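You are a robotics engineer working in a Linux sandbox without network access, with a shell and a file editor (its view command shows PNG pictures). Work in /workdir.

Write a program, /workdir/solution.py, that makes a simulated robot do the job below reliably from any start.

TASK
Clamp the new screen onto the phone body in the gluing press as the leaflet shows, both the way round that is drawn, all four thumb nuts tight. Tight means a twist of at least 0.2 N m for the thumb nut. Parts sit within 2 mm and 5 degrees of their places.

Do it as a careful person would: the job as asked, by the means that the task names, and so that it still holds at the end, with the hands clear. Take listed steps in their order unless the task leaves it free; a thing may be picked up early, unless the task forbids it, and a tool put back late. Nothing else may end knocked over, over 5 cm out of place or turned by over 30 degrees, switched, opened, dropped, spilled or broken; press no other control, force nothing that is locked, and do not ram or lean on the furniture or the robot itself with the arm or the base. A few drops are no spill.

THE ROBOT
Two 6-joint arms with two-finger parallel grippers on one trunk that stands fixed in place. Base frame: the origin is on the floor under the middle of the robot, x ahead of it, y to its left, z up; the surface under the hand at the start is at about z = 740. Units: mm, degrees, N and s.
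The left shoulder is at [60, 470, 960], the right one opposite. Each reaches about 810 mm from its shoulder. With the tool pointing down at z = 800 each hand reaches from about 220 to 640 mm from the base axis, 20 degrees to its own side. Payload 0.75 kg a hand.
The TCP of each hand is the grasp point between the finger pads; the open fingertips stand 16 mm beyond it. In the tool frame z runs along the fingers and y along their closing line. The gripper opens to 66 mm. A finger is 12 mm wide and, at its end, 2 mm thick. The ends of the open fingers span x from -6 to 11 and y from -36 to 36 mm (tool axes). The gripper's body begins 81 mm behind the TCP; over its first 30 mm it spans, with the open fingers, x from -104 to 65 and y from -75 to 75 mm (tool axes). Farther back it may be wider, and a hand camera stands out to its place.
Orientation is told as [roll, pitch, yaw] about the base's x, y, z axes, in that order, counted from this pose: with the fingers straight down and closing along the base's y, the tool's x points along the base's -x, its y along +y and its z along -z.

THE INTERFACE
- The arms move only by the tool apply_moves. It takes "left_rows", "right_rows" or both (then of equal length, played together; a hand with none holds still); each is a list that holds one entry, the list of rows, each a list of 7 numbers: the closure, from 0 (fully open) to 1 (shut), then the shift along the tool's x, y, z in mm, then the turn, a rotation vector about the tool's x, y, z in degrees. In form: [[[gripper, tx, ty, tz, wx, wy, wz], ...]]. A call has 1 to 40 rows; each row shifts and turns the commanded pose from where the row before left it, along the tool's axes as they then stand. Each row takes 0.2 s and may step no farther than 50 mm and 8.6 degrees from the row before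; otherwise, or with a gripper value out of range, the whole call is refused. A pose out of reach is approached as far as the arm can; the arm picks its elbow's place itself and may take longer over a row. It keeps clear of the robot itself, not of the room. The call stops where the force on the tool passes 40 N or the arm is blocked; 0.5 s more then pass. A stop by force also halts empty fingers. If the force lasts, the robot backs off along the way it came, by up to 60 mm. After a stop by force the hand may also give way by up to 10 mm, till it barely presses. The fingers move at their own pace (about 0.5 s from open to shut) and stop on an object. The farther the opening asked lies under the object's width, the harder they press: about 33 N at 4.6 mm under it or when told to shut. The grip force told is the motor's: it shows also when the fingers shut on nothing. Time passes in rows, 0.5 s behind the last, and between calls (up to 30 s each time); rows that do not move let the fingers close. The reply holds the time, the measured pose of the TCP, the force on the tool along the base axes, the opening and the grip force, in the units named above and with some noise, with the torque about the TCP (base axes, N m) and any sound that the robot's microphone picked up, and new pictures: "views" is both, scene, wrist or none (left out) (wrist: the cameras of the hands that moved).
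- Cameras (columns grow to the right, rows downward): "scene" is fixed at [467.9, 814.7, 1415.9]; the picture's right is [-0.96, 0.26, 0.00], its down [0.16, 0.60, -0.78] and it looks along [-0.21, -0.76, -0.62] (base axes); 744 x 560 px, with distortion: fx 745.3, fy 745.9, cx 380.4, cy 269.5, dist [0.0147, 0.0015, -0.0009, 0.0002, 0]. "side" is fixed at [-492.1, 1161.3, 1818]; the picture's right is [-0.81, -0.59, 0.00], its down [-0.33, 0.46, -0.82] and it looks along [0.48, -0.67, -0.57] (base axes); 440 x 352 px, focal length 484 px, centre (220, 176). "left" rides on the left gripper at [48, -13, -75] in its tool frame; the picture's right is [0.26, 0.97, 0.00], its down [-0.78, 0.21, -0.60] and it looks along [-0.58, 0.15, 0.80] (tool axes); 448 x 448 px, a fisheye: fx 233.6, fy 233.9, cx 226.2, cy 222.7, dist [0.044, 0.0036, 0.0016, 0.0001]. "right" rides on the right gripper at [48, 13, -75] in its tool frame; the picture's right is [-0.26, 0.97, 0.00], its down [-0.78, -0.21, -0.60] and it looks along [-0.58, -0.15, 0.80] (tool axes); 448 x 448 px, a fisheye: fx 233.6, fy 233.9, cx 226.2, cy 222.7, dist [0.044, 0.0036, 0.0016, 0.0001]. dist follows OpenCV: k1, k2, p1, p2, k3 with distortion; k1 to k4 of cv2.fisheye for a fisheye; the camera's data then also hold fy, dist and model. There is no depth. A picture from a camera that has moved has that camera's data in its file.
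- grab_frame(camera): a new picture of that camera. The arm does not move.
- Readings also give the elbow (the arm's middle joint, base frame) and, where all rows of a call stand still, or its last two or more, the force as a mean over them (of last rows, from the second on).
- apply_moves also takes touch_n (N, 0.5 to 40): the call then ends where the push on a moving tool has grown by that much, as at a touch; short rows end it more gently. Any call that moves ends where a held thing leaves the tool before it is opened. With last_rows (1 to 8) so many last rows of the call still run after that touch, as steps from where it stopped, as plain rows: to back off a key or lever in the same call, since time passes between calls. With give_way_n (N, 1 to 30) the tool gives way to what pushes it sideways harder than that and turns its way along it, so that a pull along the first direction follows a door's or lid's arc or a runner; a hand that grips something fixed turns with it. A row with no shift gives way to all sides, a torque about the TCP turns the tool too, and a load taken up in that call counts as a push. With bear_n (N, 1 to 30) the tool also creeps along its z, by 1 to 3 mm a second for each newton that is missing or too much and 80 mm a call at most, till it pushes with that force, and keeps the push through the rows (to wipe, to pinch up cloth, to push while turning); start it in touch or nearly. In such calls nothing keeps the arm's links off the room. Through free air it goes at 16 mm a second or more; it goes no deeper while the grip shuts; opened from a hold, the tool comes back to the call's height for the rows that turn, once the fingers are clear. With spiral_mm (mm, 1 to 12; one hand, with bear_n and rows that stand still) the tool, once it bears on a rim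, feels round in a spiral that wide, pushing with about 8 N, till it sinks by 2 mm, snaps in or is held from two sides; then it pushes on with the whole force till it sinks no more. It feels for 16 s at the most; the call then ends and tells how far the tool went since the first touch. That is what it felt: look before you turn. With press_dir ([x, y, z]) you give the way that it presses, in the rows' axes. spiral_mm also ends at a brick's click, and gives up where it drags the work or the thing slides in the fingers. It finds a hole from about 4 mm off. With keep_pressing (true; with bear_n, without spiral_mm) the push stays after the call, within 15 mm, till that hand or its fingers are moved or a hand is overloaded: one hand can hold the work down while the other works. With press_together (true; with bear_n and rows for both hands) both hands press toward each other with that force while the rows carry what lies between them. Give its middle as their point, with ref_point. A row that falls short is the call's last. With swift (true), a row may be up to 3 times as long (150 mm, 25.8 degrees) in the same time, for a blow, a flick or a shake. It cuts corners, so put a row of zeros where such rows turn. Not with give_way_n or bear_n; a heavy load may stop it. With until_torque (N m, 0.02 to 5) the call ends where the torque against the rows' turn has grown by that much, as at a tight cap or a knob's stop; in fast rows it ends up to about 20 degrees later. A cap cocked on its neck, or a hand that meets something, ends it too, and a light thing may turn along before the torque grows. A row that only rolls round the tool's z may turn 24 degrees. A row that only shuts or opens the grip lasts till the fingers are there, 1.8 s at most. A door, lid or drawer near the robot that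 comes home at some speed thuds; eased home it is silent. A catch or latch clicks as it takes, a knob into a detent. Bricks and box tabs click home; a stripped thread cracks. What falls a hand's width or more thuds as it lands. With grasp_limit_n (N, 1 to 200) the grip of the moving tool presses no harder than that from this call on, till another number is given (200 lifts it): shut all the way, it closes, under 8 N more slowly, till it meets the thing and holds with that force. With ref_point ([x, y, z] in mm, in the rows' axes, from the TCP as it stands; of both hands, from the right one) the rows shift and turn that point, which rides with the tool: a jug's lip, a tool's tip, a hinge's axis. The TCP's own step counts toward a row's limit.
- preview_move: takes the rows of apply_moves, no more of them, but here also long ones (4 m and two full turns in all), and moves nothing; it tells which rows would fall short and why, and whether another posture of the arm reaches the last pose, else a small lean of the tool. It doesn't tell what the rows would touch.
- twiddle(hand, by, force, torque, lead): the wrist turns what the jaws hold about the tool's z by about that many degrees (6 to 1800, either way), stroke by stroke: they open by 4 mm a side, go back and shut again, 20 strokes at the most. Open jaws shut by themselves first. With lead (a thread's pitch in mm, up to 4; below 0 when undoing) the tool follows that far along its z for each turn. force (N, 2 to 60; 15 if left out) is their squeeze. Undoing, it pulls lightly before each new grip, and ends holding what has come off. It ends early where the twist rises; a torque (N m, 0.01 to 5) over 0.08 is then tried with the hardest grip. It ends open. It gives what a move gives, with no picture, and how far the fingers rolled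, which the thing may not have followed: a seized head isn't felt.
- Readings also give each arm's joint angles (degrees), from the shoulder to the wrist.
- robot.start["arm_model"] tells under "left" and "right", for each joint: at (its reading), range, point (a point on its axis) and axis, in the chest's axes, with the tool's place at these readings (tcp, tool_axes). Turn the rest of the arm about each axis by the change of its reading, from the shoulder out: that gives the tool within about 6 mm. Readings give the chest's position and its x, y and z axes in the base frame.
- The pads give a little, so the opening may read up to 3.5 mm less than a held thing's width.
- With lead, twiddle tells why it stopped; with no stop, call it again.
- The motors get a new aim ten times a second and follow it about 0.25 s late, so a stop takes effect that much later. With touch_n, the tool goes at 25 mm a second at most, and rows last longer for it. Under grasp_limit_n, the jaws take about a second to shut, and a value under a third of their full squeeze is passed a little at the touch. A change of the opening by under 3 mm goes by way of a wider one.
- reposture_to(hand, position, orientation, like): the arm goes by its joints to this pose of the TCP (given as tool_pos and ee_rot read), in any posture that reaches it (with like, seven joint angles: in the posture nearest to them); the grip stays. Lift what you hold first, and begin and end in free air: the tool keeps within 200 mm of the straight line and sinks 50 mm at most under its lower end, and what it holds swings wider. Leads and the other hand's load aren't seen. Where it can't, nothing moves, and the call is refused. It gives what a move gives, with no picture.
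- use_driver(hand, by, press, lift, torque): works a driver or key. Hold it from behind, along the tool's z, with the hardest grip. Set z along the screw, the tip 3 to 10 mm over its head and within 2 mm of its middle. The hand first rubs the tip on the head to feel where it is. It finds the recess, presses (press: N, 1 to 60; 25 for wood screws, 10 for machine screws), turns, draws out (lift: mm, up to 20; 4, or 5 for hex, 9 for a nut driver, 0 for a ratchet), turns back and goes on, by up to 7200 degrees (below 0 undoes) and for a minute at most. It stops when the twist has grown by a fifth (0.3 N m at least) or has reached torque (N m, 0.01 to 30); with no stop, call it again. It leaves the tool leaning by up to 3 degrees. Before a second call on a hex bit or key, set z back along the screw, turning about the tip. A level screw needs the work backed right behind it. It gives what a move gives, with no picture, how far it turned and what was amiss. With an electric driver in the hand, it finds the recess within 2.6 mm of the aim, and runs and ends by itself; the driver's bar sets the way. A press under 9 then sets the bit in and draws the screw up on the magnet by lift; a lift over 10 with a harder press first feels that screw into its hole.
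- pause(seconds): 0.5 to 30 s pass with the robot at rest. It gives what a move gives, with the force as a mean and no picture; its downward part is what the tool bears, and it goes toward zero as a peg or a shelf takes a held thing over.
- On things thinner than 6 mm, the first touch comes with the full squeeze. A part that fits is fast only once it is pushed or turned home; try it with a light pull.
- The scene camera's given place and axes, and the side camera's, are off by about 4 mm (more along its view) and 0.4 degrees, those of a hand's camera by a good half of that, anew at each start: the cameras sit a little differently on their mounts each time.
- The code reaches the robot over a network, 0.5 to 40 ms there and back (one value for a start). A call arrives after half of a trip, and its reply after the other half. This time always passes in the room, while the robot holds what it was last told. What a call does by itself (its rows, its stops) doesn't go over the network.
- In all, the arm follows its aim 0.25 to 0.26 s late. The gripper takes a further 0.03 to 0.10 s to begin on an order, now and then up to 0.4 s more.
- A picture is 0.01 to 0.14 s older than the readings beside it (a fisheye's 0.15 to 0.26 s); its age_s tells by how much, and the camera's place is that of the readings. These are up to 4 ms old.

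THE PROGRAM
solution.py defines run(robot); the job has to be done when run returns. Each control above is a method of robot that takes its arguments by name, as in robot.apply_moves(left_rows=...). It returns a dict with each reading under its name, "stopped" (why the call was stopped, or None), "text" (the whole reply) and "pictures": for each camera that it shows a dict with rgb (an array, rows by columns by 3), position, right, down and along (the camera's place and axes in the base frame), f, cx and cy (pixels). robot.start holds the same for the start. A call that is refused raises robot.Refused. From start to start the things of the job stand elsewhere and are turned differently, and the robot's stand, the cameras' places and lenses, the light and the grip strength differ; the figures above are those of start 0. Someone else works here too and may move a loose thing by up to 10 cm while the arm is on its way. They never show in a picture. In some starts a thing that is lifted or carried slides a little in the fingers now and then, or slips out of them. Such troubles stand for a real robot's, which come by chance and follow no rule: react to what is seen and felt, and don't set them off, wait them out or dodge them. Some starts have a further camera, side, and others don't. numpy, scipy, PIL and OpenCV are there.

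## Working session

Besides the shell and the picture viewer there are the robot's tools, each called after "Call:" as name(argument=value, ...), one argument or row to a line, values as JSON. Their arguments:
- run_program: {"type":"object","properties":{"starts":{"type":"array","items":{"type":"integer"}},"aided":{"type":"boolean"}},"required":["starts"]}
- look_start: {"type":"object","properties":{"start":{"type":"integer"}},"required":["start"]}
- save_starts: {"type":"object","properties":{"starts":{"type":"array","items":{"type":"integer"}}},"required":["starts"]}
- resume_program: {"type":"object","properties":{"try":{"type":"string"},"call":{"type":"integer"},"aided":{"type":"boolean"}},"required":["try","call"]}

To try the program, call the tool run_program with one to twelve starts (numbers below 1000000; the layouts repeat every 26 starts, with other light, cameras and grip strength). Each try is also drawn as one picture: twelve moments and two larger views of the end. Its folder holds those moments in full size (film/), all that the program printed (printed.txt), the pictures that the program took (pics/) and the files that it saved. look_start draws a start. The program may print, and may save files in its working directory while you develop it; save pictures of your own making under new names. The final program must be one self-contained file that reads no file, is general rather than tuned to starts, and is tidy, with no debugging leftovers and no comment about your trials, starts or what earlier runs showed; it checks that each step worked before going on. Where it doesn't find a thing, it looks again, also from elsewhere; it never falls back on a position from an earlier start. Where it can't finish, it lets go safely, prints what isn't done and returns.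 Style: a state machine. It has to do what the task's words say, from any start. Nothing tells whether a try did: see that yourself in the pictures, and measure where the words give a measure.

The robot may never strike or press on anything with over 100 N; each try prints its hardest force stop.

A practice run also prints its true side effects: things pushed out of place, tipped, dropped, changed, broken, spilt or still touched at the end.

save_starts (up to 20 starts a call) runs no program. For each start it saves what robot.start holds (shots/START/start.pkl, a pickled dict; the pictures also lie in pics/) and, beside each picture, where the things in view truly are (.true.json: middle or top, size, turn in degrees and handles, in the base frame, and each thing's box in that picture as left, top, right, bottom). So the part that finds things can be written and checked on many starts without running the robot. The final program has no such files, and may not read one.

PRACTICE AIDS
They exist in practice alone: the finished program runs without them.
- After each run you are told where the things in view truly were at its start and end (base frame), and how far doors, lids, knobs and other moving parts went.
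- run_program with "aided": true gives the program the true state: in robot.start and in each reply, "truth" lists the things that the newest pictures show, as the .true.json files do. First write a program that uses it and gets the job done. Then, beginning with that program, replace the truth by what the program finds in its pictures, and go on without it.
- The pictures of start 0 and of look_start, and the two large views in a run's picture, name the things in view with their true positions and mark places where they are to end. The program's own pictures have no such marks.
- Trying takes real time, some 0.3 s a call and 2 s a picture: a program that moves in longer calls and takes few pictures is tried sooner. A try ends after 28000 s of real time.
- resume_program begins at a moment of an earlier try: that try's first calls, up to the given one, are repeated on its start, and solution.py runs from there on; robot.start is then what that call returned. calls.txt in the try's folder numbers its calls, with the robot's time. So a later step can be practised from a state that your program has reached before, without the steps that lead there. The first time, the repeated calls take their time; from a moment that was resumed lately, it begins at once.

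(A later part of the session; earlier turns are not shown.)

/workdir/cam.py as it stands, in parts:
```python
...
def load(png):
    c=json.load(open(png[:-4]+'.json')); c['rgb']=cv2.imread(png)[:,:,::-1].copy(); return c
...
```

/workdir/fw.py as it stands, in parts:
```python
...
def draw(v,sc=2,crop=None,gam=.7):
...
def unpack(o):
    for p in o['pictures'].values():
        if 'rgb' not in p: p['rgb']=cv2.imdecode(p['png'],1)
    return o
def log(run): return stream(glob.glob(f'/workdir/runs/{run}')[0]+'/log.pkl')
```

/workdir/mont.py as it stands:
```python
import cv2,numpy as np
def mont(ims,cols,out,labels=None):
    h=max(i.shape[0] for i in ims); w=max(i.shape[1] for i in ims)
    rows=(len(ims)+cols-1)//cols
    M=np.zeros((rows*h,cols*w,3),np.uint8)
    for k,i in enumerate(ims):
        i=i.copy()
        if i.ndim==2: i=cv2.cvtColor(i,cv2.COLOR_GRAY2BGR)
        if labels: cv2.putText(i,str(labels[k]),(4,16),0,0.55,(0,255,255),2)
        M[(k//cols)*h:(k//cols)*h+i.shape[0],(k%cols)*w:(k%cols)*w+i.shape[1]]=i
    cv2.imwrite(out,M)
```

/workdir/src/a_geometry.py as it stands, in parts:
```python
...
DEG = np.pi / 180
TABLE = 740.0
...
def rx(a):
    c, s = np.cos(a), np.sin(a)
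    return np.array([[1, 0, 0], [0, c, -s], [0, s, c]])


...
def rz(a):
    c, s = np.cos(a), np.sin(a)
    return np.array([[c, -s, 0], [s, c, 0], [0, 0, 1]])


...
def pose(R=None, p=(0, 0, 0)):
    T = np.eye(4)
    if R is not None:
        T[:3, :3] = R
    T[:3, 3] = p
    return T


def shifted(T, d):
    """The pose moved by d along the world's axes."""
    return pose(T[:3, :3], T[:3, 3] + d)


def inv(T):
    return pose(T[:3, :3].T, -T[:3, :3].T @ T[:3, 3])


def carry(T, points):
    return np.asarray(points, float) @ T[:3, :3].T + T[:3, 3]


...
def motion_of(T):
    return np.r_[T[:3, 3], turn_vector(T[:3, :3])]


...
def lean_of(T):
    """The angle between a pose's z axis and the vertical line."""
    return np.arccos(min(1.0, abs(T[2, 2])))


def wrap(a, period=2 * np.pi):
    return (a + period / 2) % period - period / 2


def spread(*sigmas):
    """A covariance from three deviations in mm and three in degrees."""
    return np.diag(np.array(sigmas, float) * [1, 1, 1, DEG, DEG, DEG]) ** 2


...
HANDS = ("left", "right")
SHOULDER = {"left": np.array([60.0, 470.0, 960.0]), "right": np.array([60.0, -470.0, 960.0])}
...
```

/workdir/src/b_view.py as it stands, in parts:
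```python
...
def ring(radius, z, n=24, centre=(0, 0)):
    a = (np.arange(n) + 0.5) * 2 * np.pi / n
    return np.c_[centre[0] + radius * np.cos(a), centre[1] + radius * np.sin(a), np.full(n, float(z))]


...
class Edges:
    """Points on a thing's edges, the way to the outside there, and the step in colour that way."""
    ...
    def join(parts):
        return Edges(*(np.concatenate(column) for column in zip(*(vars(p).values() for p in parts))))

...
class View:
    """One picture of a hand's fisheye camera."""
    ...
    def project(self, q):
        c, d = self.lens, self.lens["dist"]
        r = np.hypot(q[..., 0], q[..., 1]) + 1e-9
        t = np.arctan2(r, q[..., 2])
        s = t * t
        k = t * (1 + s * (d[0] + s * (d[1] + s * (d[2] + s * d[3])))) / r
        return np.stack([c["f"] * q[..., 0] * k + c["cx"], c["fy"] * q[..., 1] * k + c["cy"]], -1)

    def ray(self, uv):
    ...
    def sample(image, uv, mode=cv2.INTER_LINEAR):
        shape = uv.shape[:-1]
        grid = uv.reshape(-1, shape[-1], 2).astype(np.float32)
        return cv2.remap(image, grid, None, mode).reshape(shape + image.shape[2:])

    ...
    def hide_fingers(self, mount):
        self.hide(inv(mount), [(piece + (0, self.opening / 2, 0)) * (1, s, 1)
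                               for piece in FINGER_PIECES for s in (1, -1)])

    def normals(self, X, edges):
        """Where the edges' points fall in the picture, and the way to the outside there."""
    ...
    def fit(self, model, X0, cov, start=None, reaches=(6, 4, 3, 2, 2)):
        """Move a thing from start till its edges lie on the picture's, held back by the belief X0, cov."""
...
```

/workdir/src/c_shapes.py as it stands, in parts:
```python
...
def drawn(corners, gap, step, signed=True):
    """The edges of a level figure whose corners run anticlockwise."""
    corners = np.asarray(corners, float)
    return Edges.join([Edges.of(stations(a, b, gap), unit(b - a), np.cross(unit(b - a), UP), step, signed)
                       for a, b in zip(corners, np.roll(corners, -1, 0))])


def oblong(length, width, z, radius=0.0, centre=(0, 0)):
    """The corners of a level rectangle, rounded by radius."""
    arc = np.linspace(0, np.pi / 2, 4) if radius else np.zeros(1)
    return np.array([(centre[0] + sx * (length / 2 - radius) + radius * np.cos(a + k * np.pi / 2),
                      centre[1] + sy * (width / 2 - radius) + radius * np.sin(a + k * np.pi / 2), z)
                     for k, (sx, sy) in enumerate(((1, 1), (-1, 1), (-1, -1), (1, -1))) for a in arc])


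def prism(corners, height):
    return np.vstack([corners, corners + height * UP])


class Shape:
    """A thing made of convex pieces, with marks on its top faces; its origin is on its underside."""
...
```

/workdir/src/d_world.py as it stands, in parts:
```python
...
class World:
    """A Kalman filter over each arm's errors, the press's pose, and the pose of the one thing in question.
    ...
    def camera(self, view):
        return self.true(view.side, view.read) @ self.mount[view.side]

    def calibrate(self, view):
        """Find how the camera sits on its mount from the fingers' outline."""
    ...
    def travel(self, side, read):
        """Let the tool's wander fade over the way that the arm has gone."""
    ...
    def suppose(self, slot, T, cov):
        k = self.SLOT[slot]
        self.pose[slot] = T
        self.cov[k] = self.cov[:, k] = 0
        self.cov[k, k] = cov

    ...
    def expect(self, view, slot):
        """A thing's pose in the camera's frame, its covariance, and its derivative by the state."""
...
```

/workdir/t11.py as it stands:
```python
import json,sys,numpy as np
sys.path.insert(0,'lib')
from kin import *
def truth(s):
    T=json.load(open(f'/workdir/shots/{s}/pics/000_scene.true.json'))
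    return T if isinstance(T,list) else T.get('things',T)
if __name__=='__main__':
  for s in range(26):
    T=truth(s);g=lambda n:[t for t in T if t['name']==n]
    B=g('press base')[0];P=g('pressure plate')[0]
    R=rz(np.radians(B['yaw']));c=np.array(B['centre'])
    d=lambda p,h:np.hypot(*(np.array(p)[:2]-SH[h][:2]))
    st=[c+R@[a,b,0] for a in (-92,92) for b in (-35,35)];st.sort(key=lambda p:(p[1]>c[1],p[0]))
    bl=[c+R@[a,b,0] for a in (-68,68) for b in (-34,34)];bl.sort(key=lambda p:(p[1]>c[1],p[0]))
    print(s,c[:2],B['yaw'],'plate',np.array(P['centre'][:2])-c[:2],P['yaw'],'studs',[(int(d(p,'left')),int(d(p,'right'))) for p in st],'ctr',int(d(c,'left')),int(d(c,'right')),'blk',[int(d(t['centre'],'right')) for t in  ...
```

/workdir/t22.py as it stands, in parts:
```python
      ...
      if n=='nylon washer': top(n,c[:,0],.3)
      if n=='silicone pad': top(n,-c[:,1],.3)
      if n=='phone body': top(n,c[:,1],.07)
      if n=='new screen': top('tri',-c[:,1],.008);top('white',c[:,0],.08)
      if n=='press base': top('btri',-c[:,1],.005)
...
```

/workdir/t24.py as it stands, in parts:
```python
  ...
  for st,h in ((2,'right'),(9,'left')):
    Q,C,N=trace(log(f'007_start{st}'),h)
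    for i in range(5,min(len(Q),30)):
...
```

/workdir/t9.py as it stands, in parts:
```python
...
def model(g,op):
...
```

```bash
cd /workdir; cat > t25.py <<'E'
exec(open('fw.py').read())
from t11 import truth
for s in range(26):
    T=truth(s);g=lambda n:[t for t in T if t['name']==n]
    B=g('press base')[0];P=g('pressure plate')[0]
    R=rz(np.radians(B['yaw']));c=np.array(B['centre'])
    tab=g('phone body')[0]['yaw']
    d=lambda p,h:np.hypot(*(np.array(p)[:2]-SHOULDER[h][:2]))
    def worst(dx,lean=0):
        cc=c-[dx,0,0]
        st=[min(d(cc+R@[a,b,0],h) for h in HANDS) for a in (-92,92) for b in (-34.3,34.3)]
        bl=[min(d(cc+R@[a,b,0]+[0,lean*(1 if h=='left' else -1),0],h) for h in HANDS) for a in (-70,70) for b in (-28,28)]
        return max(st),max(bl),d(cc+[0,lean,0],'left')
    need=lambda k,lean:next((x for x in range(0,250,2) if worst(x,lean)[k]<=596),999)
    ns=sorted([c+R@[a,b,0] for a in (-92,92) for b in (-34.3,34.3)],key=lambda p:p[0]+0*p[1]);ns=sorted([p for p in ns if (p-c)[0]<0],key=lambda p:p[1])
    print(s,c[:2],B['yaw'],'tab',wrap(tab,180),'plate',np.array(P['centre'][:2])-c[:2],'drag stud',need(0,0),'blk',need(1,0),need(1,35),need(1,68),'ctr',need(2,0),need(2,35),need(2,68),'near R',int(d(ns[0],'right')),int(d(ns[0],'left')),'near L',int(d(ns[-1],'left')),'body',int(d(g('phone body')[0]['centre'],'left')))
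E
python t25.py
```

```text
0 [470.  66.] -87.0 tab 3.0 plate [-182.    9.] drag stud 54 blk 74 32 0 ctr 0 0 0 near R 583 626 near L 485 body 445
1 [492.   5.] -92.0 tab 0.0 plate [-162.   -5.] drag stud 6 blk 20 0 0 ctr 60 20 0 near R 550 681 near L 546 body 528
2 [490. 118.] -97.0 tab 1.0 plate [-157.    5.] drag stud 60 blk 32 0 0 ctr 0 0 0 near R 631 583 near L 481 body 468
3 [465.  22.] -87.0 tab 0.0 plate [-198.  -10.] drag stud 4 blk 18 0 0 ctr 12 0 0 near R 547 659 near L 511 body 492
4 [500.  18.] -72.0 tab 0.0 plate [-166.   13.] drag stud 70 blk 76 44 16 ctr 52 16 0 near R 584 701 near L 533 body 534
5 [523.  61.] -88.0 tab 3.0 plate [-151.    0.] drag stud 100 blk 118 78 48 ctr 30 0 0 near R 615 662 near L 531 body 499
6 [464. -36.] -87.0 tab 3.0 plate [-177.   -2.] drag stud 4 blk 22 0 0 ctr 90 40 0 near R 506 707 near L 553 body 533
7 [508. 125.] -84.0 tab 2.0 plate [-157.  -27.] drag stud 84 blk 54 22 0 ctr 0 0 0 near R 655 610 near L 479 body 470
8 [438. 117.] 92.0 tab -1.0 plate [-135.    3.] drag stud 18 blk 0 0 0 ctr 0 0 0 near R 603 565 near L 429 body 431
9 [523. 175.] -94.0 tab 0.0 plate [-175.  -17.] drag stud 40 blk 18 0 0 ctr 0 0 0 near R 697 571 near L 479 body 470
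10 [505.  15.] -90.0 tab -4.0 plate [-169.   -5.] drag stud 32 blk 46 14 0 ctr 62 24 0 near R 568 684 near L 548 body 526
11 [470.  58.] -87.0 tab 0.0 plate [-171.   -2.] drag stud 46 blk 64 24 0 ctr 0 0 0 near R 577 632 near L 491 body 455
12 [484. -29.] -89.0 tab 0.0 plate [-141.   10.] drag stud 22 blk 38 4 0 ctr 100 50 14 near R 523 709 near L 562 body 562
13 [463. 121.] -94.0 tab 0.0 plate [-163.  -19.] drag stud 34 blk 4 0 0 ctr 0 0 0 near R 618 568 near L 453 body 442
14 [566.   7.] -88.0 tab 1.0 plate [-142.   25.] drag stud 90 blk 102 72 48 ctr 132 92 60 near R 610 731 near L 598 body 564
15 [500. -23.] -88.0 tab -1.0 plate [-158.  -15.] drag stud 30 blk 46 14 0 ctr 106 60 24 near R 540 714 near L 569 body 563
16 [457.  18.] -93.0 tab -1.0 plate [-157.  -14.] drag stud 0 blk 0 0 0 ctr 10 0 0 near R 535 649 near L 513 body 495
17 [507.  75.] -87.0 tab 1.0 plate [-153.   -5.] drag stud 102 blk 104 66 34 ctr 2 0 0 near R 614 642 near L 509 body 499
18 [488.  20.] -88.0 tab 3.0 plate [-144.    2.] drag stud 24 blk 38 6 0 ctr 38 2 0 near R 561 672 near L 530 body 520
19 [458.  71.] -86.0 tab 1.0 plate [-147.   -4.] drag stud 50 blk 62 22 0 ctr 0 0 0 near R 580 616 near L 472 body 462
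20 [492. -36.] -89.0 tab -3.0 plate [-169.    2.] drag stud 36 blk 52 18 0 ctr 118 68 28 near R 525 719 near L 573 body 568
21 [434.  59.] -93.0 tab -2.0 plate [-157.   15.] drag stud 0 blk 18 0 0 ctr 0 0 0 near R 552 602 near L 468 body 459
22 [453.  64.] -76.0 tab 3.0 plate [-157.  -13.] drag stud 62 blk 68 28 0 ctr 0 0 0 near R 579 632 near L 468 body 445
23 [493. 121.] -98.0 tab 0.0 plate [-154.   -8.] drag stud 58 blk 32 0 0 ctr 0 0 0 near R 635 581 near L 483 body 488
24 [431. 118.] -90.0 tab 4.0 plate [-161.  -26.] drag stud 8 blk 0 0 0 ctr 0 0 0 near R 599 557 near L 425 body 443
25 [478.  25.] -87.0 tab 0.0 plate [-139.    0.] drag stud 20 blk 34 2 0 ctr 22 0 0 near R 558 664 near L 519 body 534
```

```bash
cd /workdir; cat > t26.py <<'E'
exec(open('fw.py').read())
ims=[]
for st in (3,8):
  L=pickle.load(open(f'runs/005_start{st}/log.pkl','rb'))
  P=[t for t in L[0]['truth'] if t['name']=='pressure plate'][0]
  c=[(np.hypot(*(np.array(o['left_tool_pos'][:2])-P['centre'][:2])),i) for i,o in enumerate(L) if 'left' in o['pictures']]
  for d,i in sorted(c)[:2]:
    print(st,i,d,L[i]['left_tool_pos']);ims.append(cv2.resize((255*(L[i]['pictures']['left']['rgb'][:,:,::-1]/255.)**.8).astype(np.uint8),None,fx=1.8,fy=1.8,interpolation=cv2.INTER_CUBIC))
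mont(ims,2,'v/a.png')
E
python t26.py
```

```text
3 5 81.8301900278864 [257.7, 93.3, 817.1]
3 6 82.02889734721539 [257.7, 93.5, 817.0]
8 11 56.82930582014884 [357.1, 137.4, 801.2]
8 10 73.85695634129532 [376.8, 117.1, 815.6]
```

View /workdir/v/a.png

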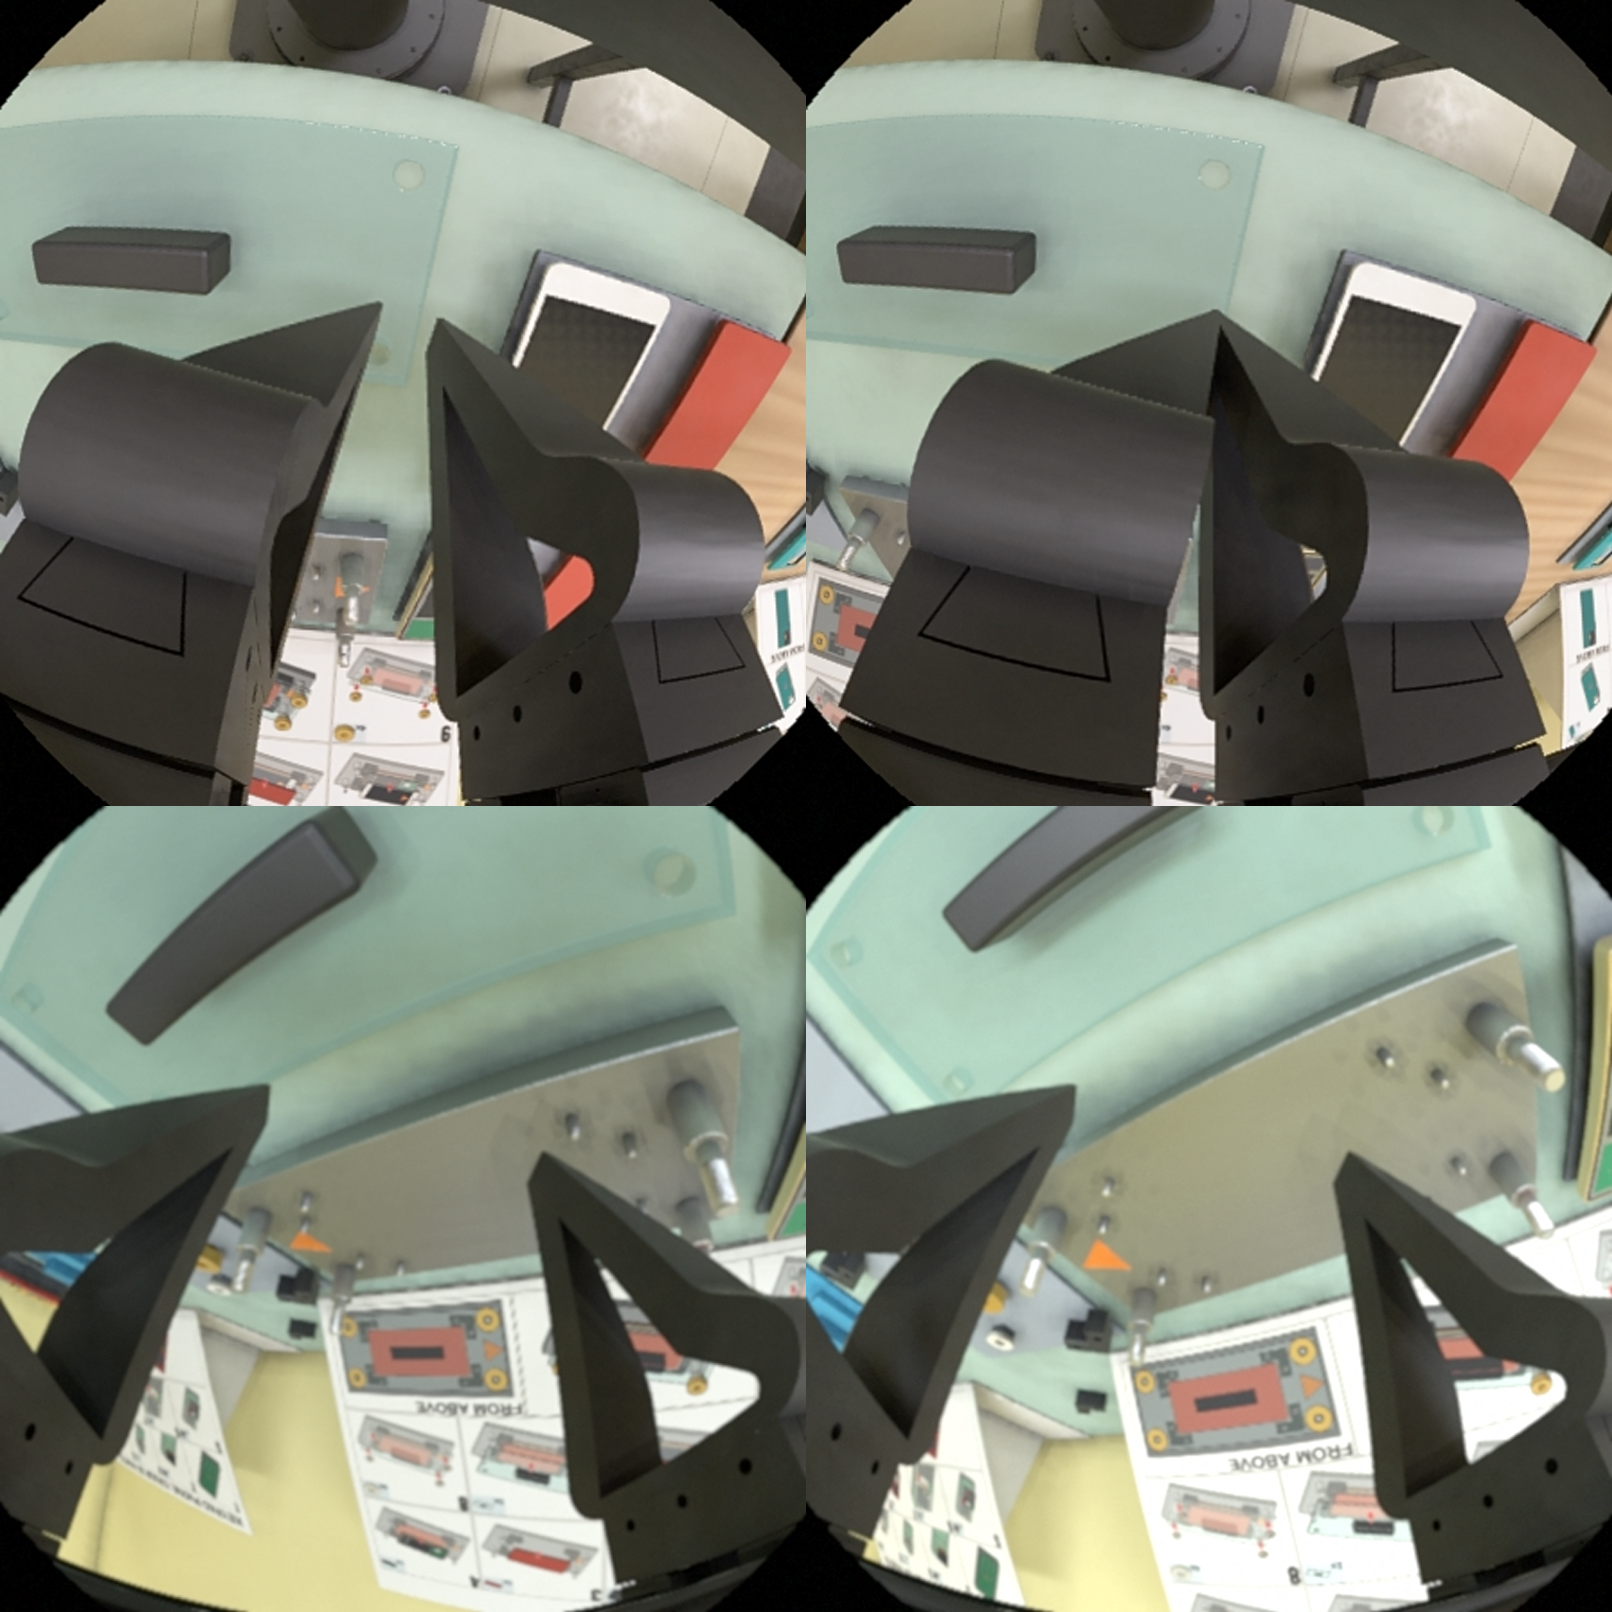

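```bash
cd /workdir; cat > src/e_kinds.py <<'E'


# ---------------------------------------------------------------- the things of the job

@dataclass(eq=False)
class Kind:
    """A kind of thing: its looks, the coloured patch that gives it away, and how it is gripped."""
    name: str
    shapes: tuple
    tint: str
    patch: tuple            # where on the thing the middle of the patch lies
    area: tuple             # the patch's least and greatest area
    period: float           # the turn after which the thing looks the same; 0 if it is round
    rest: float = 747.0     # the likeliest height of its underside
    askew: float = 1.0      # by how many degrees it may lie off level
    middle: tuple = (0, 0, 0)
    grips: tuple = ()       # where the fingertips go, and the tool's yaw, in the thing's frame
    width: float = 0.0
    pieces: list = field(default_factory=list)

    def __post_init__(self):
        self.pieces = self.pieces or [piece for shape in self.shapes for piece in shape.pieces]
        self.corners = np.vstack(self.pieces)
        self.radius = np.hypot(*(self.corners - self.middle)[:, :2].T).max()

    def __call__(self, eye):
        return Edges.join([shape(eye) for shape in self.shapes])


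def arrow(tip, foot, half, z, step):
    return drawn([(tip, 0, z), (foot, -half, z), (foot, half, z)], 1.5, step)


QUARTERS = ((1, 1), (-1, 1), (-1, -1), (1, -1))
STUDS = [(92.0 * sx, 34.3 * sy) for sx, sy in QUARTERS]
BASE_TOP, STUD_TOP = 14.0, 54.7
BASE_EDGES = Edges.join([drawn(oblong(220, 110, BASE_TOP), 2.5, (0, 0.6, 0)), arrow(-106.6, -84, 13.25, BASE_TOP, (0, 0.15, 0))])
LEG = np.array([(x, y, z) for x, z in ((0, 0), (13.1, 0), (13.1, 16.8), (1.7, 16.8), (0, 14.6)) for y in (-16, 13.1)])
GLASS = 7.0

PRESS = Kind(
    "press", (lambda eye: BASE_EDGES,), "orange", (-91.5, 0, BASE_TOP), (60, 520), 2 * np.pi, rest=TABLE, askew=0.1,
    pieces=[prism(oblong(220, 110, 0), BASE_TOP)]
    + [prism(ring(r, BASE_TOP, 8, stud), top - BASE_TOP) for stud in STUDS for r, top in ((6.5, 34), (4, STUD_TOP))])
BLOCK = Kind(
    "corner block", (Shape([LEG, LEG[:, [1, 0, 2]]], 1.2, (0.3, 0, 0),
                           marks=[drawn(ring(2.7, 16.8, 12, hole), 2, (0.6, 0, 0)) for hole in ((8, -8), (-8, 8))]),),
    "black", (1.5, 1.5, 9), (330, 1700), 2 * np.pi, rest=743, askew=4, middle=(1.5, 1.5, 8), width=29.1,
    grips=(((6.5, -1.45, 5), 0), ((6.5, -1.45, 5), 180), ((-1.45, 6.5, 5), 90), ((-1.45, 6.5, 5), 270)))
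PAD = Kind(
    "silicone pad", (Shape([prism(oblong(126, 58, 0, 3.5), 5)], 2.5, (0, 0.1, -0.05)),),
    "red", (0, 0, 4), (3000, 11000), np.pi, rest=751, width=58, grips=(((0, 0, 0), 0), ((0, 0, 0), 180)))
BODY = Kind(
    "phone body", (Shape([prism(oblong(126, 58, 0, 5), 8)], 2.5, (0.3, 0, -0.05),
                         marks=[drawn(oblong(32, 46.8, 8, centre=(-41, 0)), 2.5, (0, -0.15, 0))]),),
    "green", (-42, 0, 8), (500, 2000), 2 * np.pi, rest=751, width=58, grips=(((0, 0, 1), 0), ((0, 0, 1), 180)))
SCREEN = Kind(
    "screen", (Shape([prism(oblong(126, 58, 0, 6), 3)], 2.5, (-0.2, 0, 0),
                     marks=[drawn(oblong(98.4, 52, 3, centre=(1.2, 0)), 2.5, (0.15, 0, 0)), arrow(-46, -29.5, 10, 3, (-0.2, 0.05, 0))]),),
    "orange", (-35, 0, 3), (60, 350), 2 * np.pi, rest=751, width=58, grips=(((0, 0, -1), 0), ((0, 0, -1), 180)))
PLATE = Kind(
    "pressure plate", (Shape([prism(oblong(212, 94, 0), GLASS)], 3, (0.3, -1.0, 0),
                             marks=[drawn(ring(5, GLASS, 10, stud), 3, (-0.3, 1.0, 0)) for stud in STUDS]),
                       Shape([prism(oblong(70, 14, GLASS), 32 - GLASS)], 2, (0.3, 0, 0))),
    "black", (0, 0, 22), (750, 4500), np.pi, rest=741, width=14, grips=(((0, 0, 13), 0), ((0, 0, 13), 180)))
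WASHER = Kind(
    "washer", (Shape([prism(ring(10, 0), 3.8)], 2, (-0.3, 0, 0), marks=[drawn(ring(4.4, 3.8, 16), 2, (0.3, 0, 0))]),),
    "white", (0, 0, 3.5), (150, 520), 0, rest=751, middle=(0, 0, 2), width=20,
    grips=tuple(((0, 0, -0.5), yaw) for yaw in range(0, 360, 15)))
NUT = Kind(
    "thumb nut", (Shape([prism(ring(13.25, 6), 8.2), prism(ring(7.3, 0, 16), 6)], 1.7, (0, 0.1, -0.1),
                        marks=[drawn(ring(4.3, 14.2, 16), 2, (0.3, 0, 0))]),),
    "brass", (0, 0, 11), (280, 1100), 0, rest=743, askew=4, middle=(0, 0, 9), width=26.5,
    grips=tuple(((0, 0, 3.5), yaw) for yaw in range(0, 360, 15)))
PARTS = (BLOCK, PAD, BODY, SCREEN, PLATE, WASHER, NUT)

# The leaflet's steps: each kind with its places in the press, whose arrow points along -x.
STEPS = (
    (BLOCK, [pose(rz(k * np.pi / 2), (63.4 * sx, 29.4 * sy, BASE_TOP)) for k, (sx, sy) in enumerate(QUARTERS)]),
    (PAD, [pose(p=(0, 0, BASE_TOP))]),
    (BODY, [pose(p=(0, 0, 19))]),
    (SCREEN, [pose(p=(0, 0, 27))]),
    (PAD, [pose(p=(0, 0, 30))]),
    (PLATE, [pose(p=(0, 0, 35))]),
    (WASHER, [pose(p=(*stud, 35 + GLASS)) for stud in STUDS]),
    (NUT, [pose(p=(*stud, 38.8 + GLASS)) for stud in STUDS]),
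)
E
cat > src/f_find.py <<'E'


# ---------------------------------------------------------------- finding things in a picture

TINTS = {
    "black": lambda L, a, b: L < 55,
    "brass": lambda L, a, b: (b > 36) & (a < -16) & (a > -75),
    "white": lambda L, a, b: (L > 110) & (np.abs(b) < 14) & (a < -6) & (a > -30),
    "red": lambda L, a, b: (a < -65) & (b < 35),
    "orange": lambda L, a, b: (a < -55) & (b > 38),
    "green": lambda L, a, b: (a > 26) & (b > 12),
    "table": lambda L, a, b: (L > 62) & (L < 125) & (np.abs(a) < 7) & (np.abs(b) < 7),
    "mat": lambda L, a, b: (L > 55) & (L < 112) & (np.abs(a + 10) < 7) & (np.abs(b + 20) < 8),
}


def lattice(reach, gap, heights=(0,)):
    steps = np.arange(-reach, reach + 0.01, gap)
    return np.array(list(itertools.product(steps, steps, heights)))


class Sight:
    """A view with its camera's place in the room, and its colours measured against the table's."""

    def __init__(self, view, camera, table_colour=None):
        self.view, self.camera = view, camera
        rays = view.ray(np.dstack(np.meshgrid(*[np.arange(0.0, n, 2) for n in view.free.shape[::-1]]))) @ camera[:3, :3].T
        self.steep = np.maximum(-rays[..., 2], 0.05)
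        self.slant = rays / self.steep[..., None]
        self.usable = (view.free[::2, ::2] > 0) & (self.steep > 0.42)
        colour = view.colour[::2, ::2]
        if table_colour is None:
            x, y, _ = self.ground(TABLE).T
            green = (np.abs(colour[..., 1] - 16) < 14) & (np.abs(colour[..., 2] - 9) < 14) & (colour[..., 0] > 30)
            table_colour = np.median(colour[self.usable & green & (colour[..., 1] > 6) & (np.abs(x.T - 430) < 180)], axis=0)
        self.table_colour = table_colour
        self.colour = 100 * colour[..., 0] / table_colour[0], *np.moveaxis(colour[..., 1:] - table_colour[1:], 2, 0)
        self.slopes = None

    def ground(self, z):
        """Where each pixel's ray meets this height."""
        return self.camera[:3, 3] + self.slant * (self.camera[2, 3] - z)

    def patches(self, kind):
        """The middles of the patches that could belong to this kind."""
        z = kind.rest + kind.patch[2]
        ground = self.ground(z)
        area = (2 * (self.camera[2, 3] - z) / self.view.lens["f"]) ** 2 / self.steep ** 3
        count, label = cv2.connectedComponents((TINTS[kind.tint](*self.colour) & self.usable).astype(np.uint8))
        total = np.bincount(label.ravel(), area.ravel(), count)
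        return [np.average(ground[label == k], 0, area[label == k]) for k in range(1, count)
                if kind.area[0] < total[k] < kind.area[1]]

    def search(self, model, starts, shifts):
        """Of these poses in the room, each moved by these shifts, the one whose edges show best."""
        view, back = self.view, inv(self.camera)
        if self.slopes is None:
            self.slopes = [cv2.GaussianBlur(cv2.Sobel(view.colour, cv2.CV_32F, *d) / 8, (0, 0), 1.2) * view.free[..., None]
                           for d in ((1, 0), (0, 1))]
        best = -np.inf, None
        for T in starts:
            X = back @ T
            edges = model(inv(X)[:3, 3])
            edges = edges[::max(1, len(edges.point) // 70)]
            n = view.normals(X, edges)[1]
            uv = view.project(carry(X, edges.point) + (shifts @ back[:3, :3].T)[:, None])
            step = (view.sample(self.slopes[0], uv) * n[:, :1] + view.sample(self.slopes[1], uv) * n[:, 1:]) * edges.step
            score = np.clip(step.sum(2), -0.5, 2).mean(1)
            if score.max() > best[0]:
                best = score.max(), shifted(T, shifts[score.argmax()])
        return best[1]

    def guess(self, kind, patch):
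        """The likeliest pose of a thing whose patch lies here."""
        about = lambda R, point: pose(R, patch - R @ point)
        gap = max(3, 300 / kind.radius) * DEG
        turns = [rz(a) for a in np.arange(0, kind.period, gap)] or [np.eye(3)]
        T = self.search(kind, [about(R, kind.patch) for R in turns], lattice(*((15, 3) if kind in (PAD, PLATE) else (5, 2.5))))
        patch, R = carry(T, kind.patch), T[:3, :3]
        turns = [R @ rz(a * gap) for a in (-1, -0.5, 0, 0.5, 1)] if kind.period else [R]
        if kind is NUT:
            turns += [rz(a) @ rx(lean * DEG) for a in np.arange(12) * 30 * DEG for lean in (25, 43)]
        along = (patch - self.camera[:3, 3]) / (patch[2] - self.camera[2, 3])
        shifts = np.vstack([lattice(3, 1.5) + along * dz for dz in ((-12, -6, 0, 6, 12) if kind.radius > 40 else (0,))])
        return self.search(kind, [about(R, kind.patch) for R in turns], shifts)
E
cat > t27.py <<'E'
exec(open('fw.py').read())
from t11 import truth
NAME={'corner block':BLOCK,'silicone pad':PAD,'phone body':BODY,'new screen':SCREEN,'pressure plate':PLATE,'nylon washer':WASHER,'thumb nut':NUT,'press base':PRESS}
def overlay(v,marks,sc=1.4):
    im=cv2.resize((255*(v.lens['rgb'][:,:,::-1]/255.)**.7).astype(np.uint8),None,fx=sc,fy=sc,interpolation=cv2.INTER_CUBIC)
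    for uv,ok,txt in marks:
        for u,a in zip(uv,ok): cv2.circle(im,tuple(((u+.5)*sc*16-8).astype(int)),10,(0,255,0) if a else (0,0,255),-1,cv2.LINE_AA,4)
        cv2.putText(im,txt,tuple((uv.min(0)*sc).astype(int)),0,.42,(255,0,255),1,cv2.LINE_AA)
    return im
if __name__=='__main__':
  ims=[]
  for st in map(int,sys.argv[1:]):
    L=log(f'007_start{st}');W=World();TT=truth(st)
    for h in HANDS:
        W.calibrate(View(h,unpack(L[0])))
        V=[o for o in L[1:] if h in o['pictures']][:4];ref=None
        for o in [V[2],V[3],V[0],V[1]]:
            v=View(h,unpack(o));v.hide_fingers(W.mount[h]);W.travel(h,v.read);marks=[];t0=time.time()
            s=Sight(v,W.camera(v),ref);ref=s.table_colour
            for kind in (PRESS,)+PARTS:
                for p in s.patches(kind):
                    T=s.guess(kind,p);a=kind.askew
                    W.suppose('thing',T,spread(10,10,.2 if kind is PRESS else 4,a,a,5 if kind.period else .01))
                    X0,S,H=W.expect(v,'thing');f=v.fit(kind,X0,S,reaches=(4,3,2,2))
                    if not f.count: continue
                    T=s.camera@f.X;c=carry(T,kind.middle)
                    d=min([np.hypot(*(c[:2]-t['centre'][:2])) for t in TT if NAME.get(t['name']) is kind]+[999])
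                    print(st,h[0],kind.name[:8],'%.2f'%f.share,f.count,c.round(0),'lean %.0f'%(lean_of(T)/DEG),'d %.0f'%d) if (d>25 and f.share>.45) or (d<25 and f.share<.75) else 0
                    if f.share>.4: marks.append((*v.debug[:2],'%s %.2f'%(kind.name.split()[-1],f.share)))
            ims.append(overlay(v,marks,1.1))
  print(time.time()-t0,ref)
  mont(ims[:16],4,'v/a.png')
E
python t27.py 2 14
```

```text
2 l pressure 0.69 169 [320. 115. 740.] lean 2 d 15
2 l thumb nu 0.47 33 [688.  51. 752.] lean 24 d 318
2 l corner b 0.66 55 [392. 553. 751.] lean 8 d 585
2 l corner b 0.47 81 [607. 112. 751.] lean 6 d 152
2 l corner b 0.51 90 [699.  30. 753.] lean 4 d 154
2 l corner b 0.48 81 [670. 159. 751.] lean 2 d 221
2 l corner b 0.58 86 [414. 681. 753.] lean 3 d 715
2 l corner b 0.58 99 [699. 133. 749.] lean 3 d 217
2 l phone bo 0.62 132 [468. 284. 753.] lean 1 d 26
2 l pressure 0.66 69 [355. -56. 728.] lean 1 d 181
2 l corner b 0.56 71 [701. 135. 748.] lean 3 d 220
2 l silicone 0.55 60 [382. 379. 735.] lean 1 d 44
2 l phone bo 0.66 139 [489. 290. 735.] lean 1 d 5
2 l thumb nu 0.51 36 [741. 243. 751.] lean 26 d 495
2 r corner b 0.63 109 [373. -27. 750.] lean 3 d 12
2 r corner b 0.68 126 [428. -51. 748.] lean 2 d 7
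2 r thumb nu 0.99 73 [ 424. -203.  745.] lean 0 d 54
2 r thumb nu 0.66 46 [ 698. -163.  751.] lean 24 d 205
2 r thumb nu 0.51 36 [758. -64. 751.] lean 24 d 296
2 r thumb nu 0.86 31 [ 423. -197.  752.] lean 43 d 49
2 r thumb nu 0.74 60 [ 460. -153.  753.] lean 24 d 14
2 r thumb nu 0.61 51 [ 516. -206.  750.] lean 24 d 18
2 r thumb nu 0.88 61 [ 702. -161.  753.] lean 46 d 209
2 r corner b 0.62 116 [ 304. -168.  747.] lean 4 d 12
2 r thumb nu 0.89 66 [ 422. -202.  745.] lean 27 d 53
2 r thumb nu 0.70 49 [ 690. -156.  751.] lean 23 d 198
2 r silicone 0.90 137 [ 475. -491.  761.] lean 1 d 872
2 r thumb nu 0.92 68 [ 418. -201.  747.] lean 24 d 54
2 r thumb nu 0.67 46 [ 684. -153.  750.] lean 24 d 194
14 l corner b 0.65 68 [308. 289. 751.] lean 6 d 432
14 l corner b 0.68 90 [499. 511. 748.] lean 8 d 652
14 l corner b 0.48 85 [712.  31. 750.] lean 7 d 222
14 l phone bo 0.66 107 [543. 167. 770.] lean 3 d 23
14 l thumb nu 0.62 28 [ 515. -169.  752.] lean 25 d 68
14 l corner b 0.94 139 [772. -25. 746.] lean 22 d 227
14 l silicone 0.99 106 [570. 265. 749.] lean 1 d 25
14 l phone bo 0.75 159 [539. 163. 767.] lean 1 d 28
14 l washer 0.60 6 [736. -98. 753.] lean 0 d 194
14 l corner b 0.67 63 [414.   3. 755.] lean 1 d 136
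14 l corner b 0.72 34 [402. 719. 753.] lean 1 d 852
14 l corner b 0.72 68 [409.  59. 752.] lean 1 d 192
14 l corner b 0.60 103 [555. 643. 756.] lean 2 d 791
14 r press 0.63 69 [337. 183. 744.] lean 1 d 289
14 r corner b 0.53 54 [524. 201. 749.] lean 1 d 353
14 r corner b 0.71 60 [ 679. -296.  750.] lean 1 d 13
14 r corner b 0.46 81 [ 775. -205.  754.] lean 5 d 136
14 r washer 0.69 27 [ 583. -214.  751.] lean 0 d 4
14 r thumb nu 0.85 69 [ 352. -289.  747.] lean 1 d 63
14 r thumb nu 0.50 42 [ 418. -292.  747.] lean 24 d 3
14 r thumb nu 0.99 79 [ 536. -166.  746.] lean 1 d 87
14 r thumb nu 0.54 37 [768. -79. 753.] lean 43 d 320
14 r corner b 0.73 66 [ 416. -531.  752.] lean 2 d 287
14 r corner b 0.73 77 [ 509. -264.  753.] lean 2 d 5
14 r thumb nu 0.90 72 [ 351. -289.  747.] lean 2 d 64
14 r thumb nu 0.59 48 [ 533. -165.  749.] lean 24 d 83
14 r corner b 0.73 51 [428.  14. 751.] lean 5 d 150
14 r thumb nu 0.88 65 [ 350. -288.  749.] lean 23 d 65
14 r thumb nu 1.00 82 [ 535. -162.  747.] lean 2 d 84
14 r corner b 0.51 75 [ 673. -160.  749.] lean 4 d 93
14 r corner b 0.47 83 [ 774. -154.  753.] lean 2 d 178
14 r silicone 0.69 81 [ 522. -613.  746.] lean 0 d 893
14 r thumb nu 0.83 52 [ 351. -289.  751.] lean 23 d 64
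14 r thumb nu 0.66 50 [ 530. -162.  750.] lean 24 d 80
14 r thumb nu 0.62 43 [ 768. -179.  753.] lean 24 d 316
4.243039608001709 [47.06 18.84 10.58]
```

View /workdir/v/a.png

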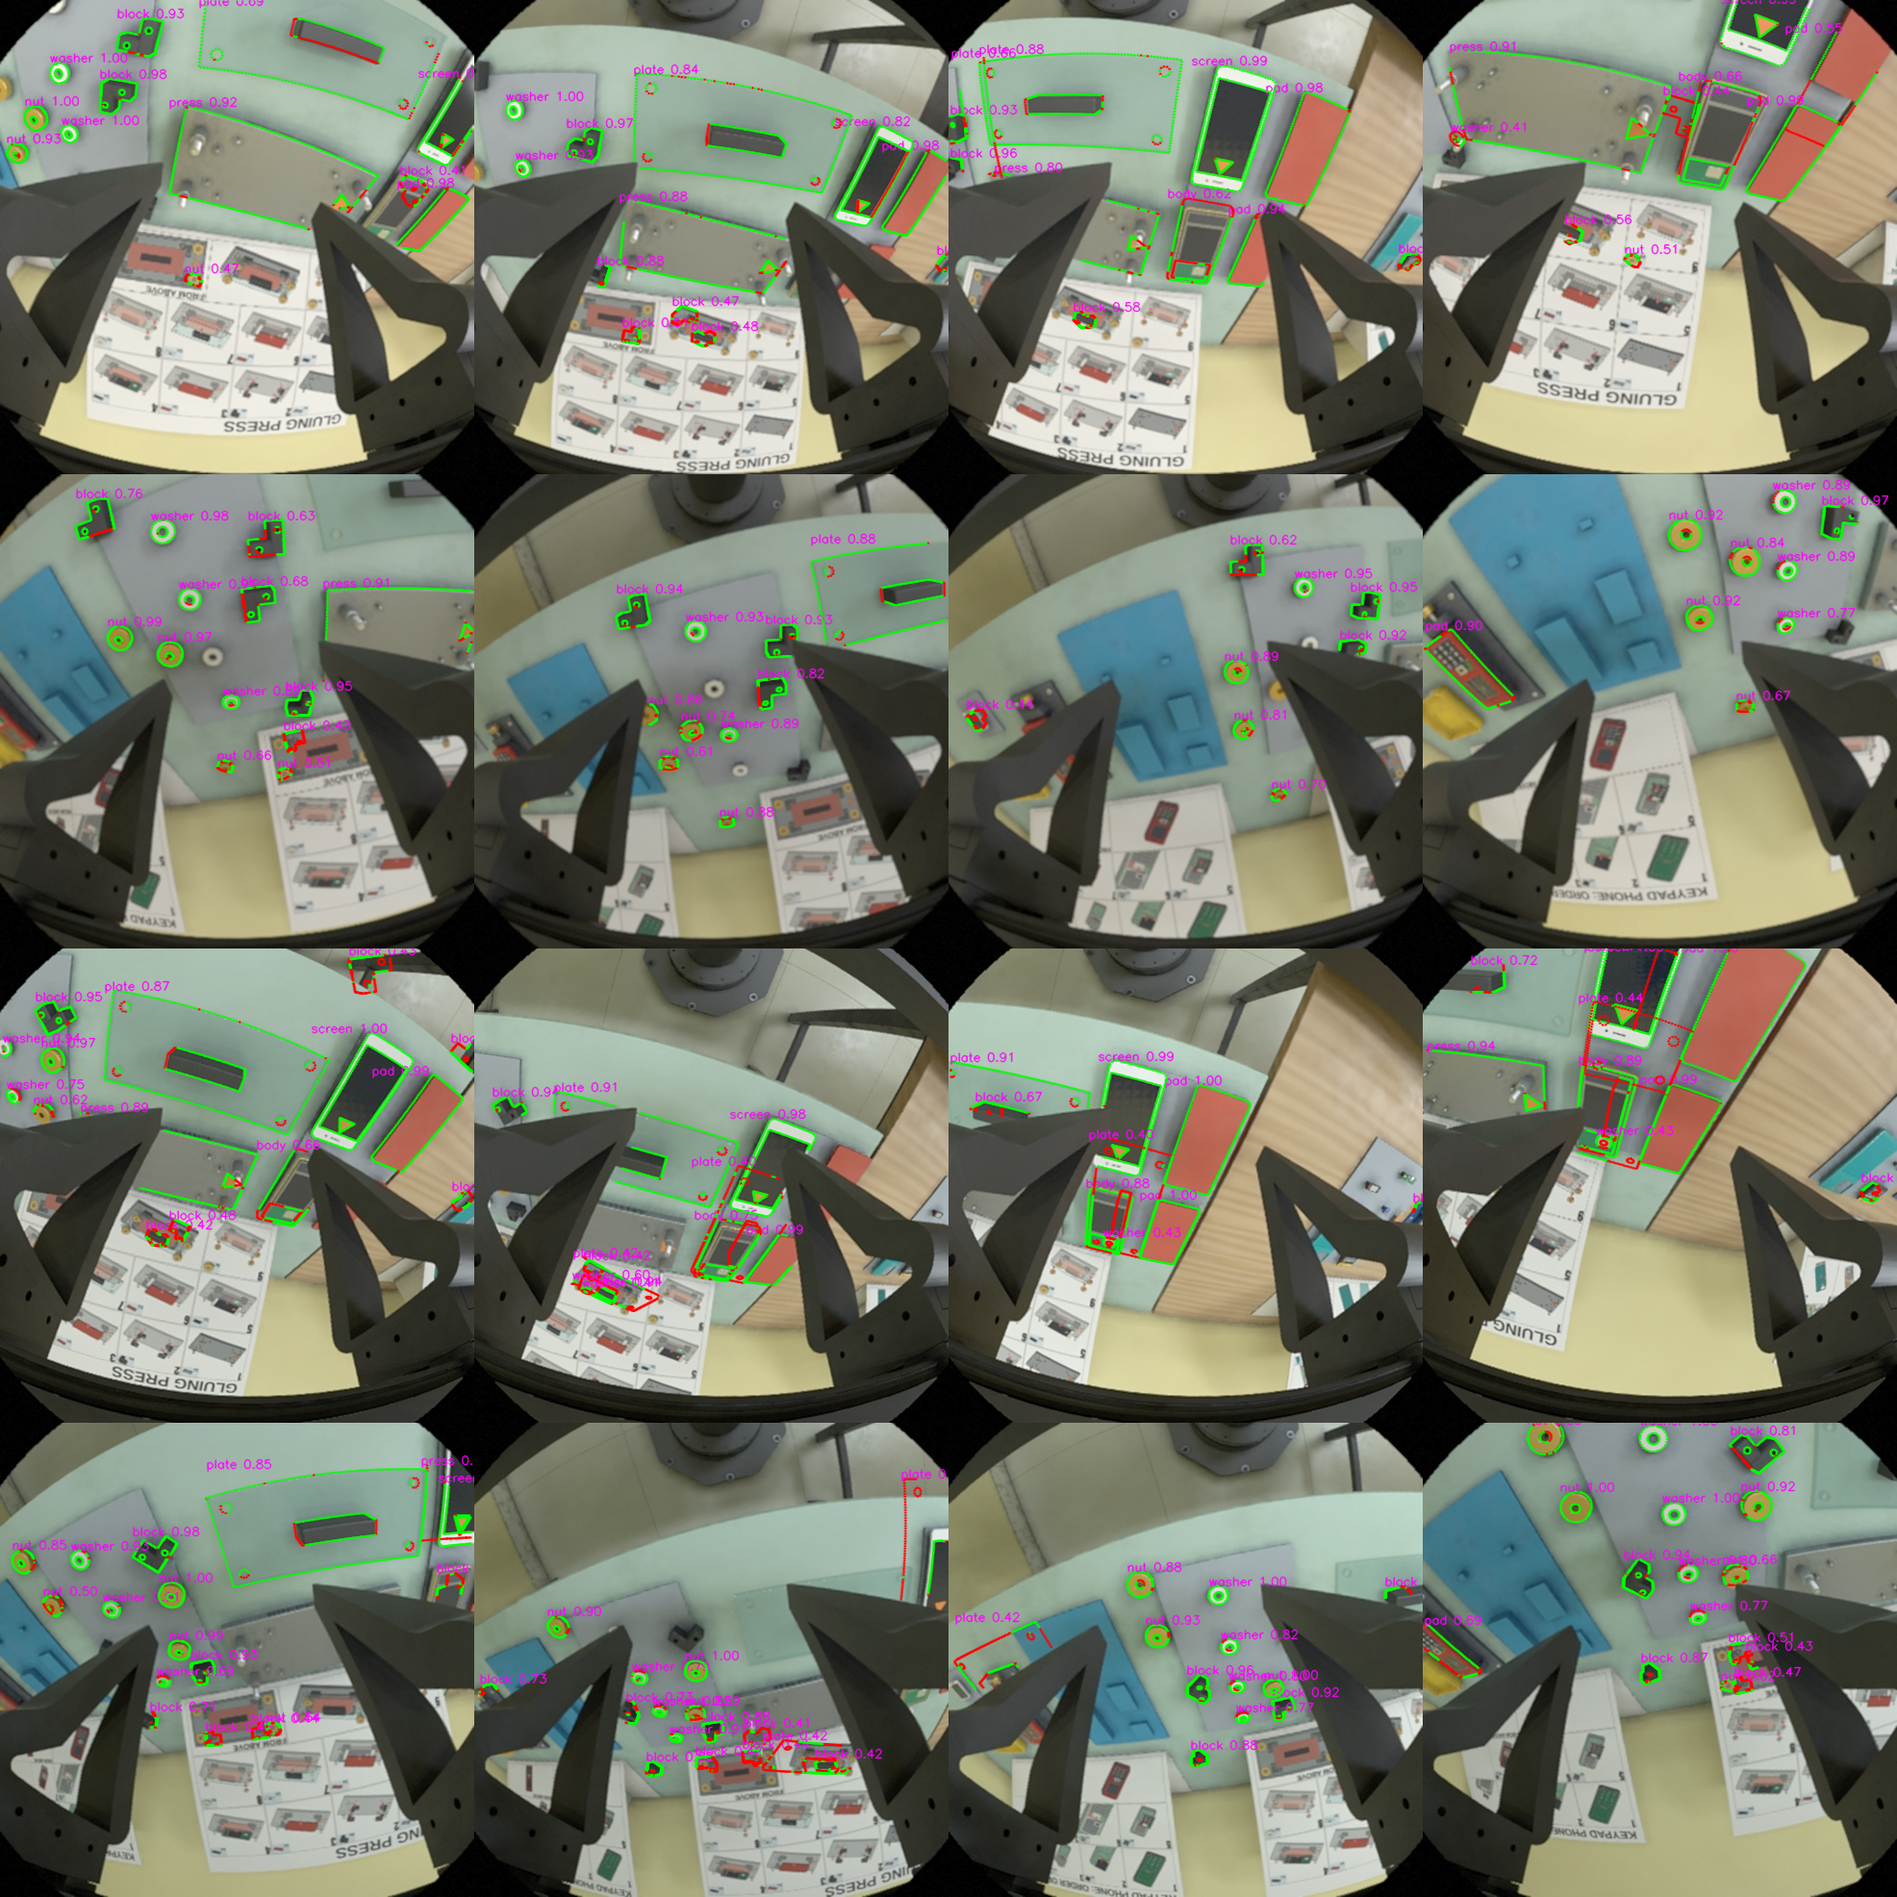

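```bash
cd /workdir; cat > t28.py <<'E'
exec(open('t27.py').read().split("if __name__")[0])
ims=[]
for st in (3,13):
  L=pickle.load(open(f'runs/005_start{st}/log.pkl','rb'));W=World();W.calibrate(View('left',L[2]))
  cal=pickle.load(open('w17.pkl','rb'))[st];W.error,W.cov=cal[1],cal[2]
  for name in ('phone body','new screen','pressure plate'):
    t=[t for t in L[0]['truth'] if t['name']==name][0];kind=NAME[name]
    c=[(np.linalg.norm(np.array(o['left_tool_pos'])-t['centre']-[20,0,0]),i) for i,o in enumerate(L) if 'left' in o['pictures'] and o['left_opening']>50]
    i=sorted(c)[0][1]
    v=View('left',L[i]);v.hide_fingers(W.mount['left']);W.travel('left',v.read);s=Sight(v,W.camera(v))
    T=pose(rz(t['yaw']*DEG),t['centre'][:2]+[t['foot_top_z'][0]]);W.suppose('thing',T,spread(1,1,.3,.2,.2,1))
    X0,S,H=W.expect(v,'thing');T1=s.search(kind,[T@pose(rz(a*DEG)) for a in (-2,-1,0,1,2)],lattice(9,1.5,(-3,0,3)))
    f=v.fit(kind,X0,S,inv(s.camera)@T1,reaches=(4,3,2,2));print(st,i,name,f.share,motion_of(inv(X0)@f.X)/[1,1,1,DEG,DEG,DEG])
    ims.append(draw(v,4,80))
mont(ims,3,'v/a.png')
E
python t28.py
```

```text
3 21 phone body 0.6601941747572816 [ 1.34 -2.07 -1.52  0.26 -0.26  0.24]
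3 23 new screen 0.959866220735786 [2.71 3.53 0.19 0.15 0.07 0.43]
3 2 pressure plate 0.8425925925925926 [ 4.99 -2.75  0.32  0.33 -0.08  0.24]
13 21 phone body 0.5339805825242718 [ 0.19 -1.97 -1.2   0.19 -0.09  0.35]
13 23 new screen 1.0 [ 1.65  3.05  0.01  0.12 -0.06  0.49]
13 11 pressure plate 0.8666666666666667 [ 2.3  -0.12 -0.4  -0.03 -0.18  0.85]
```

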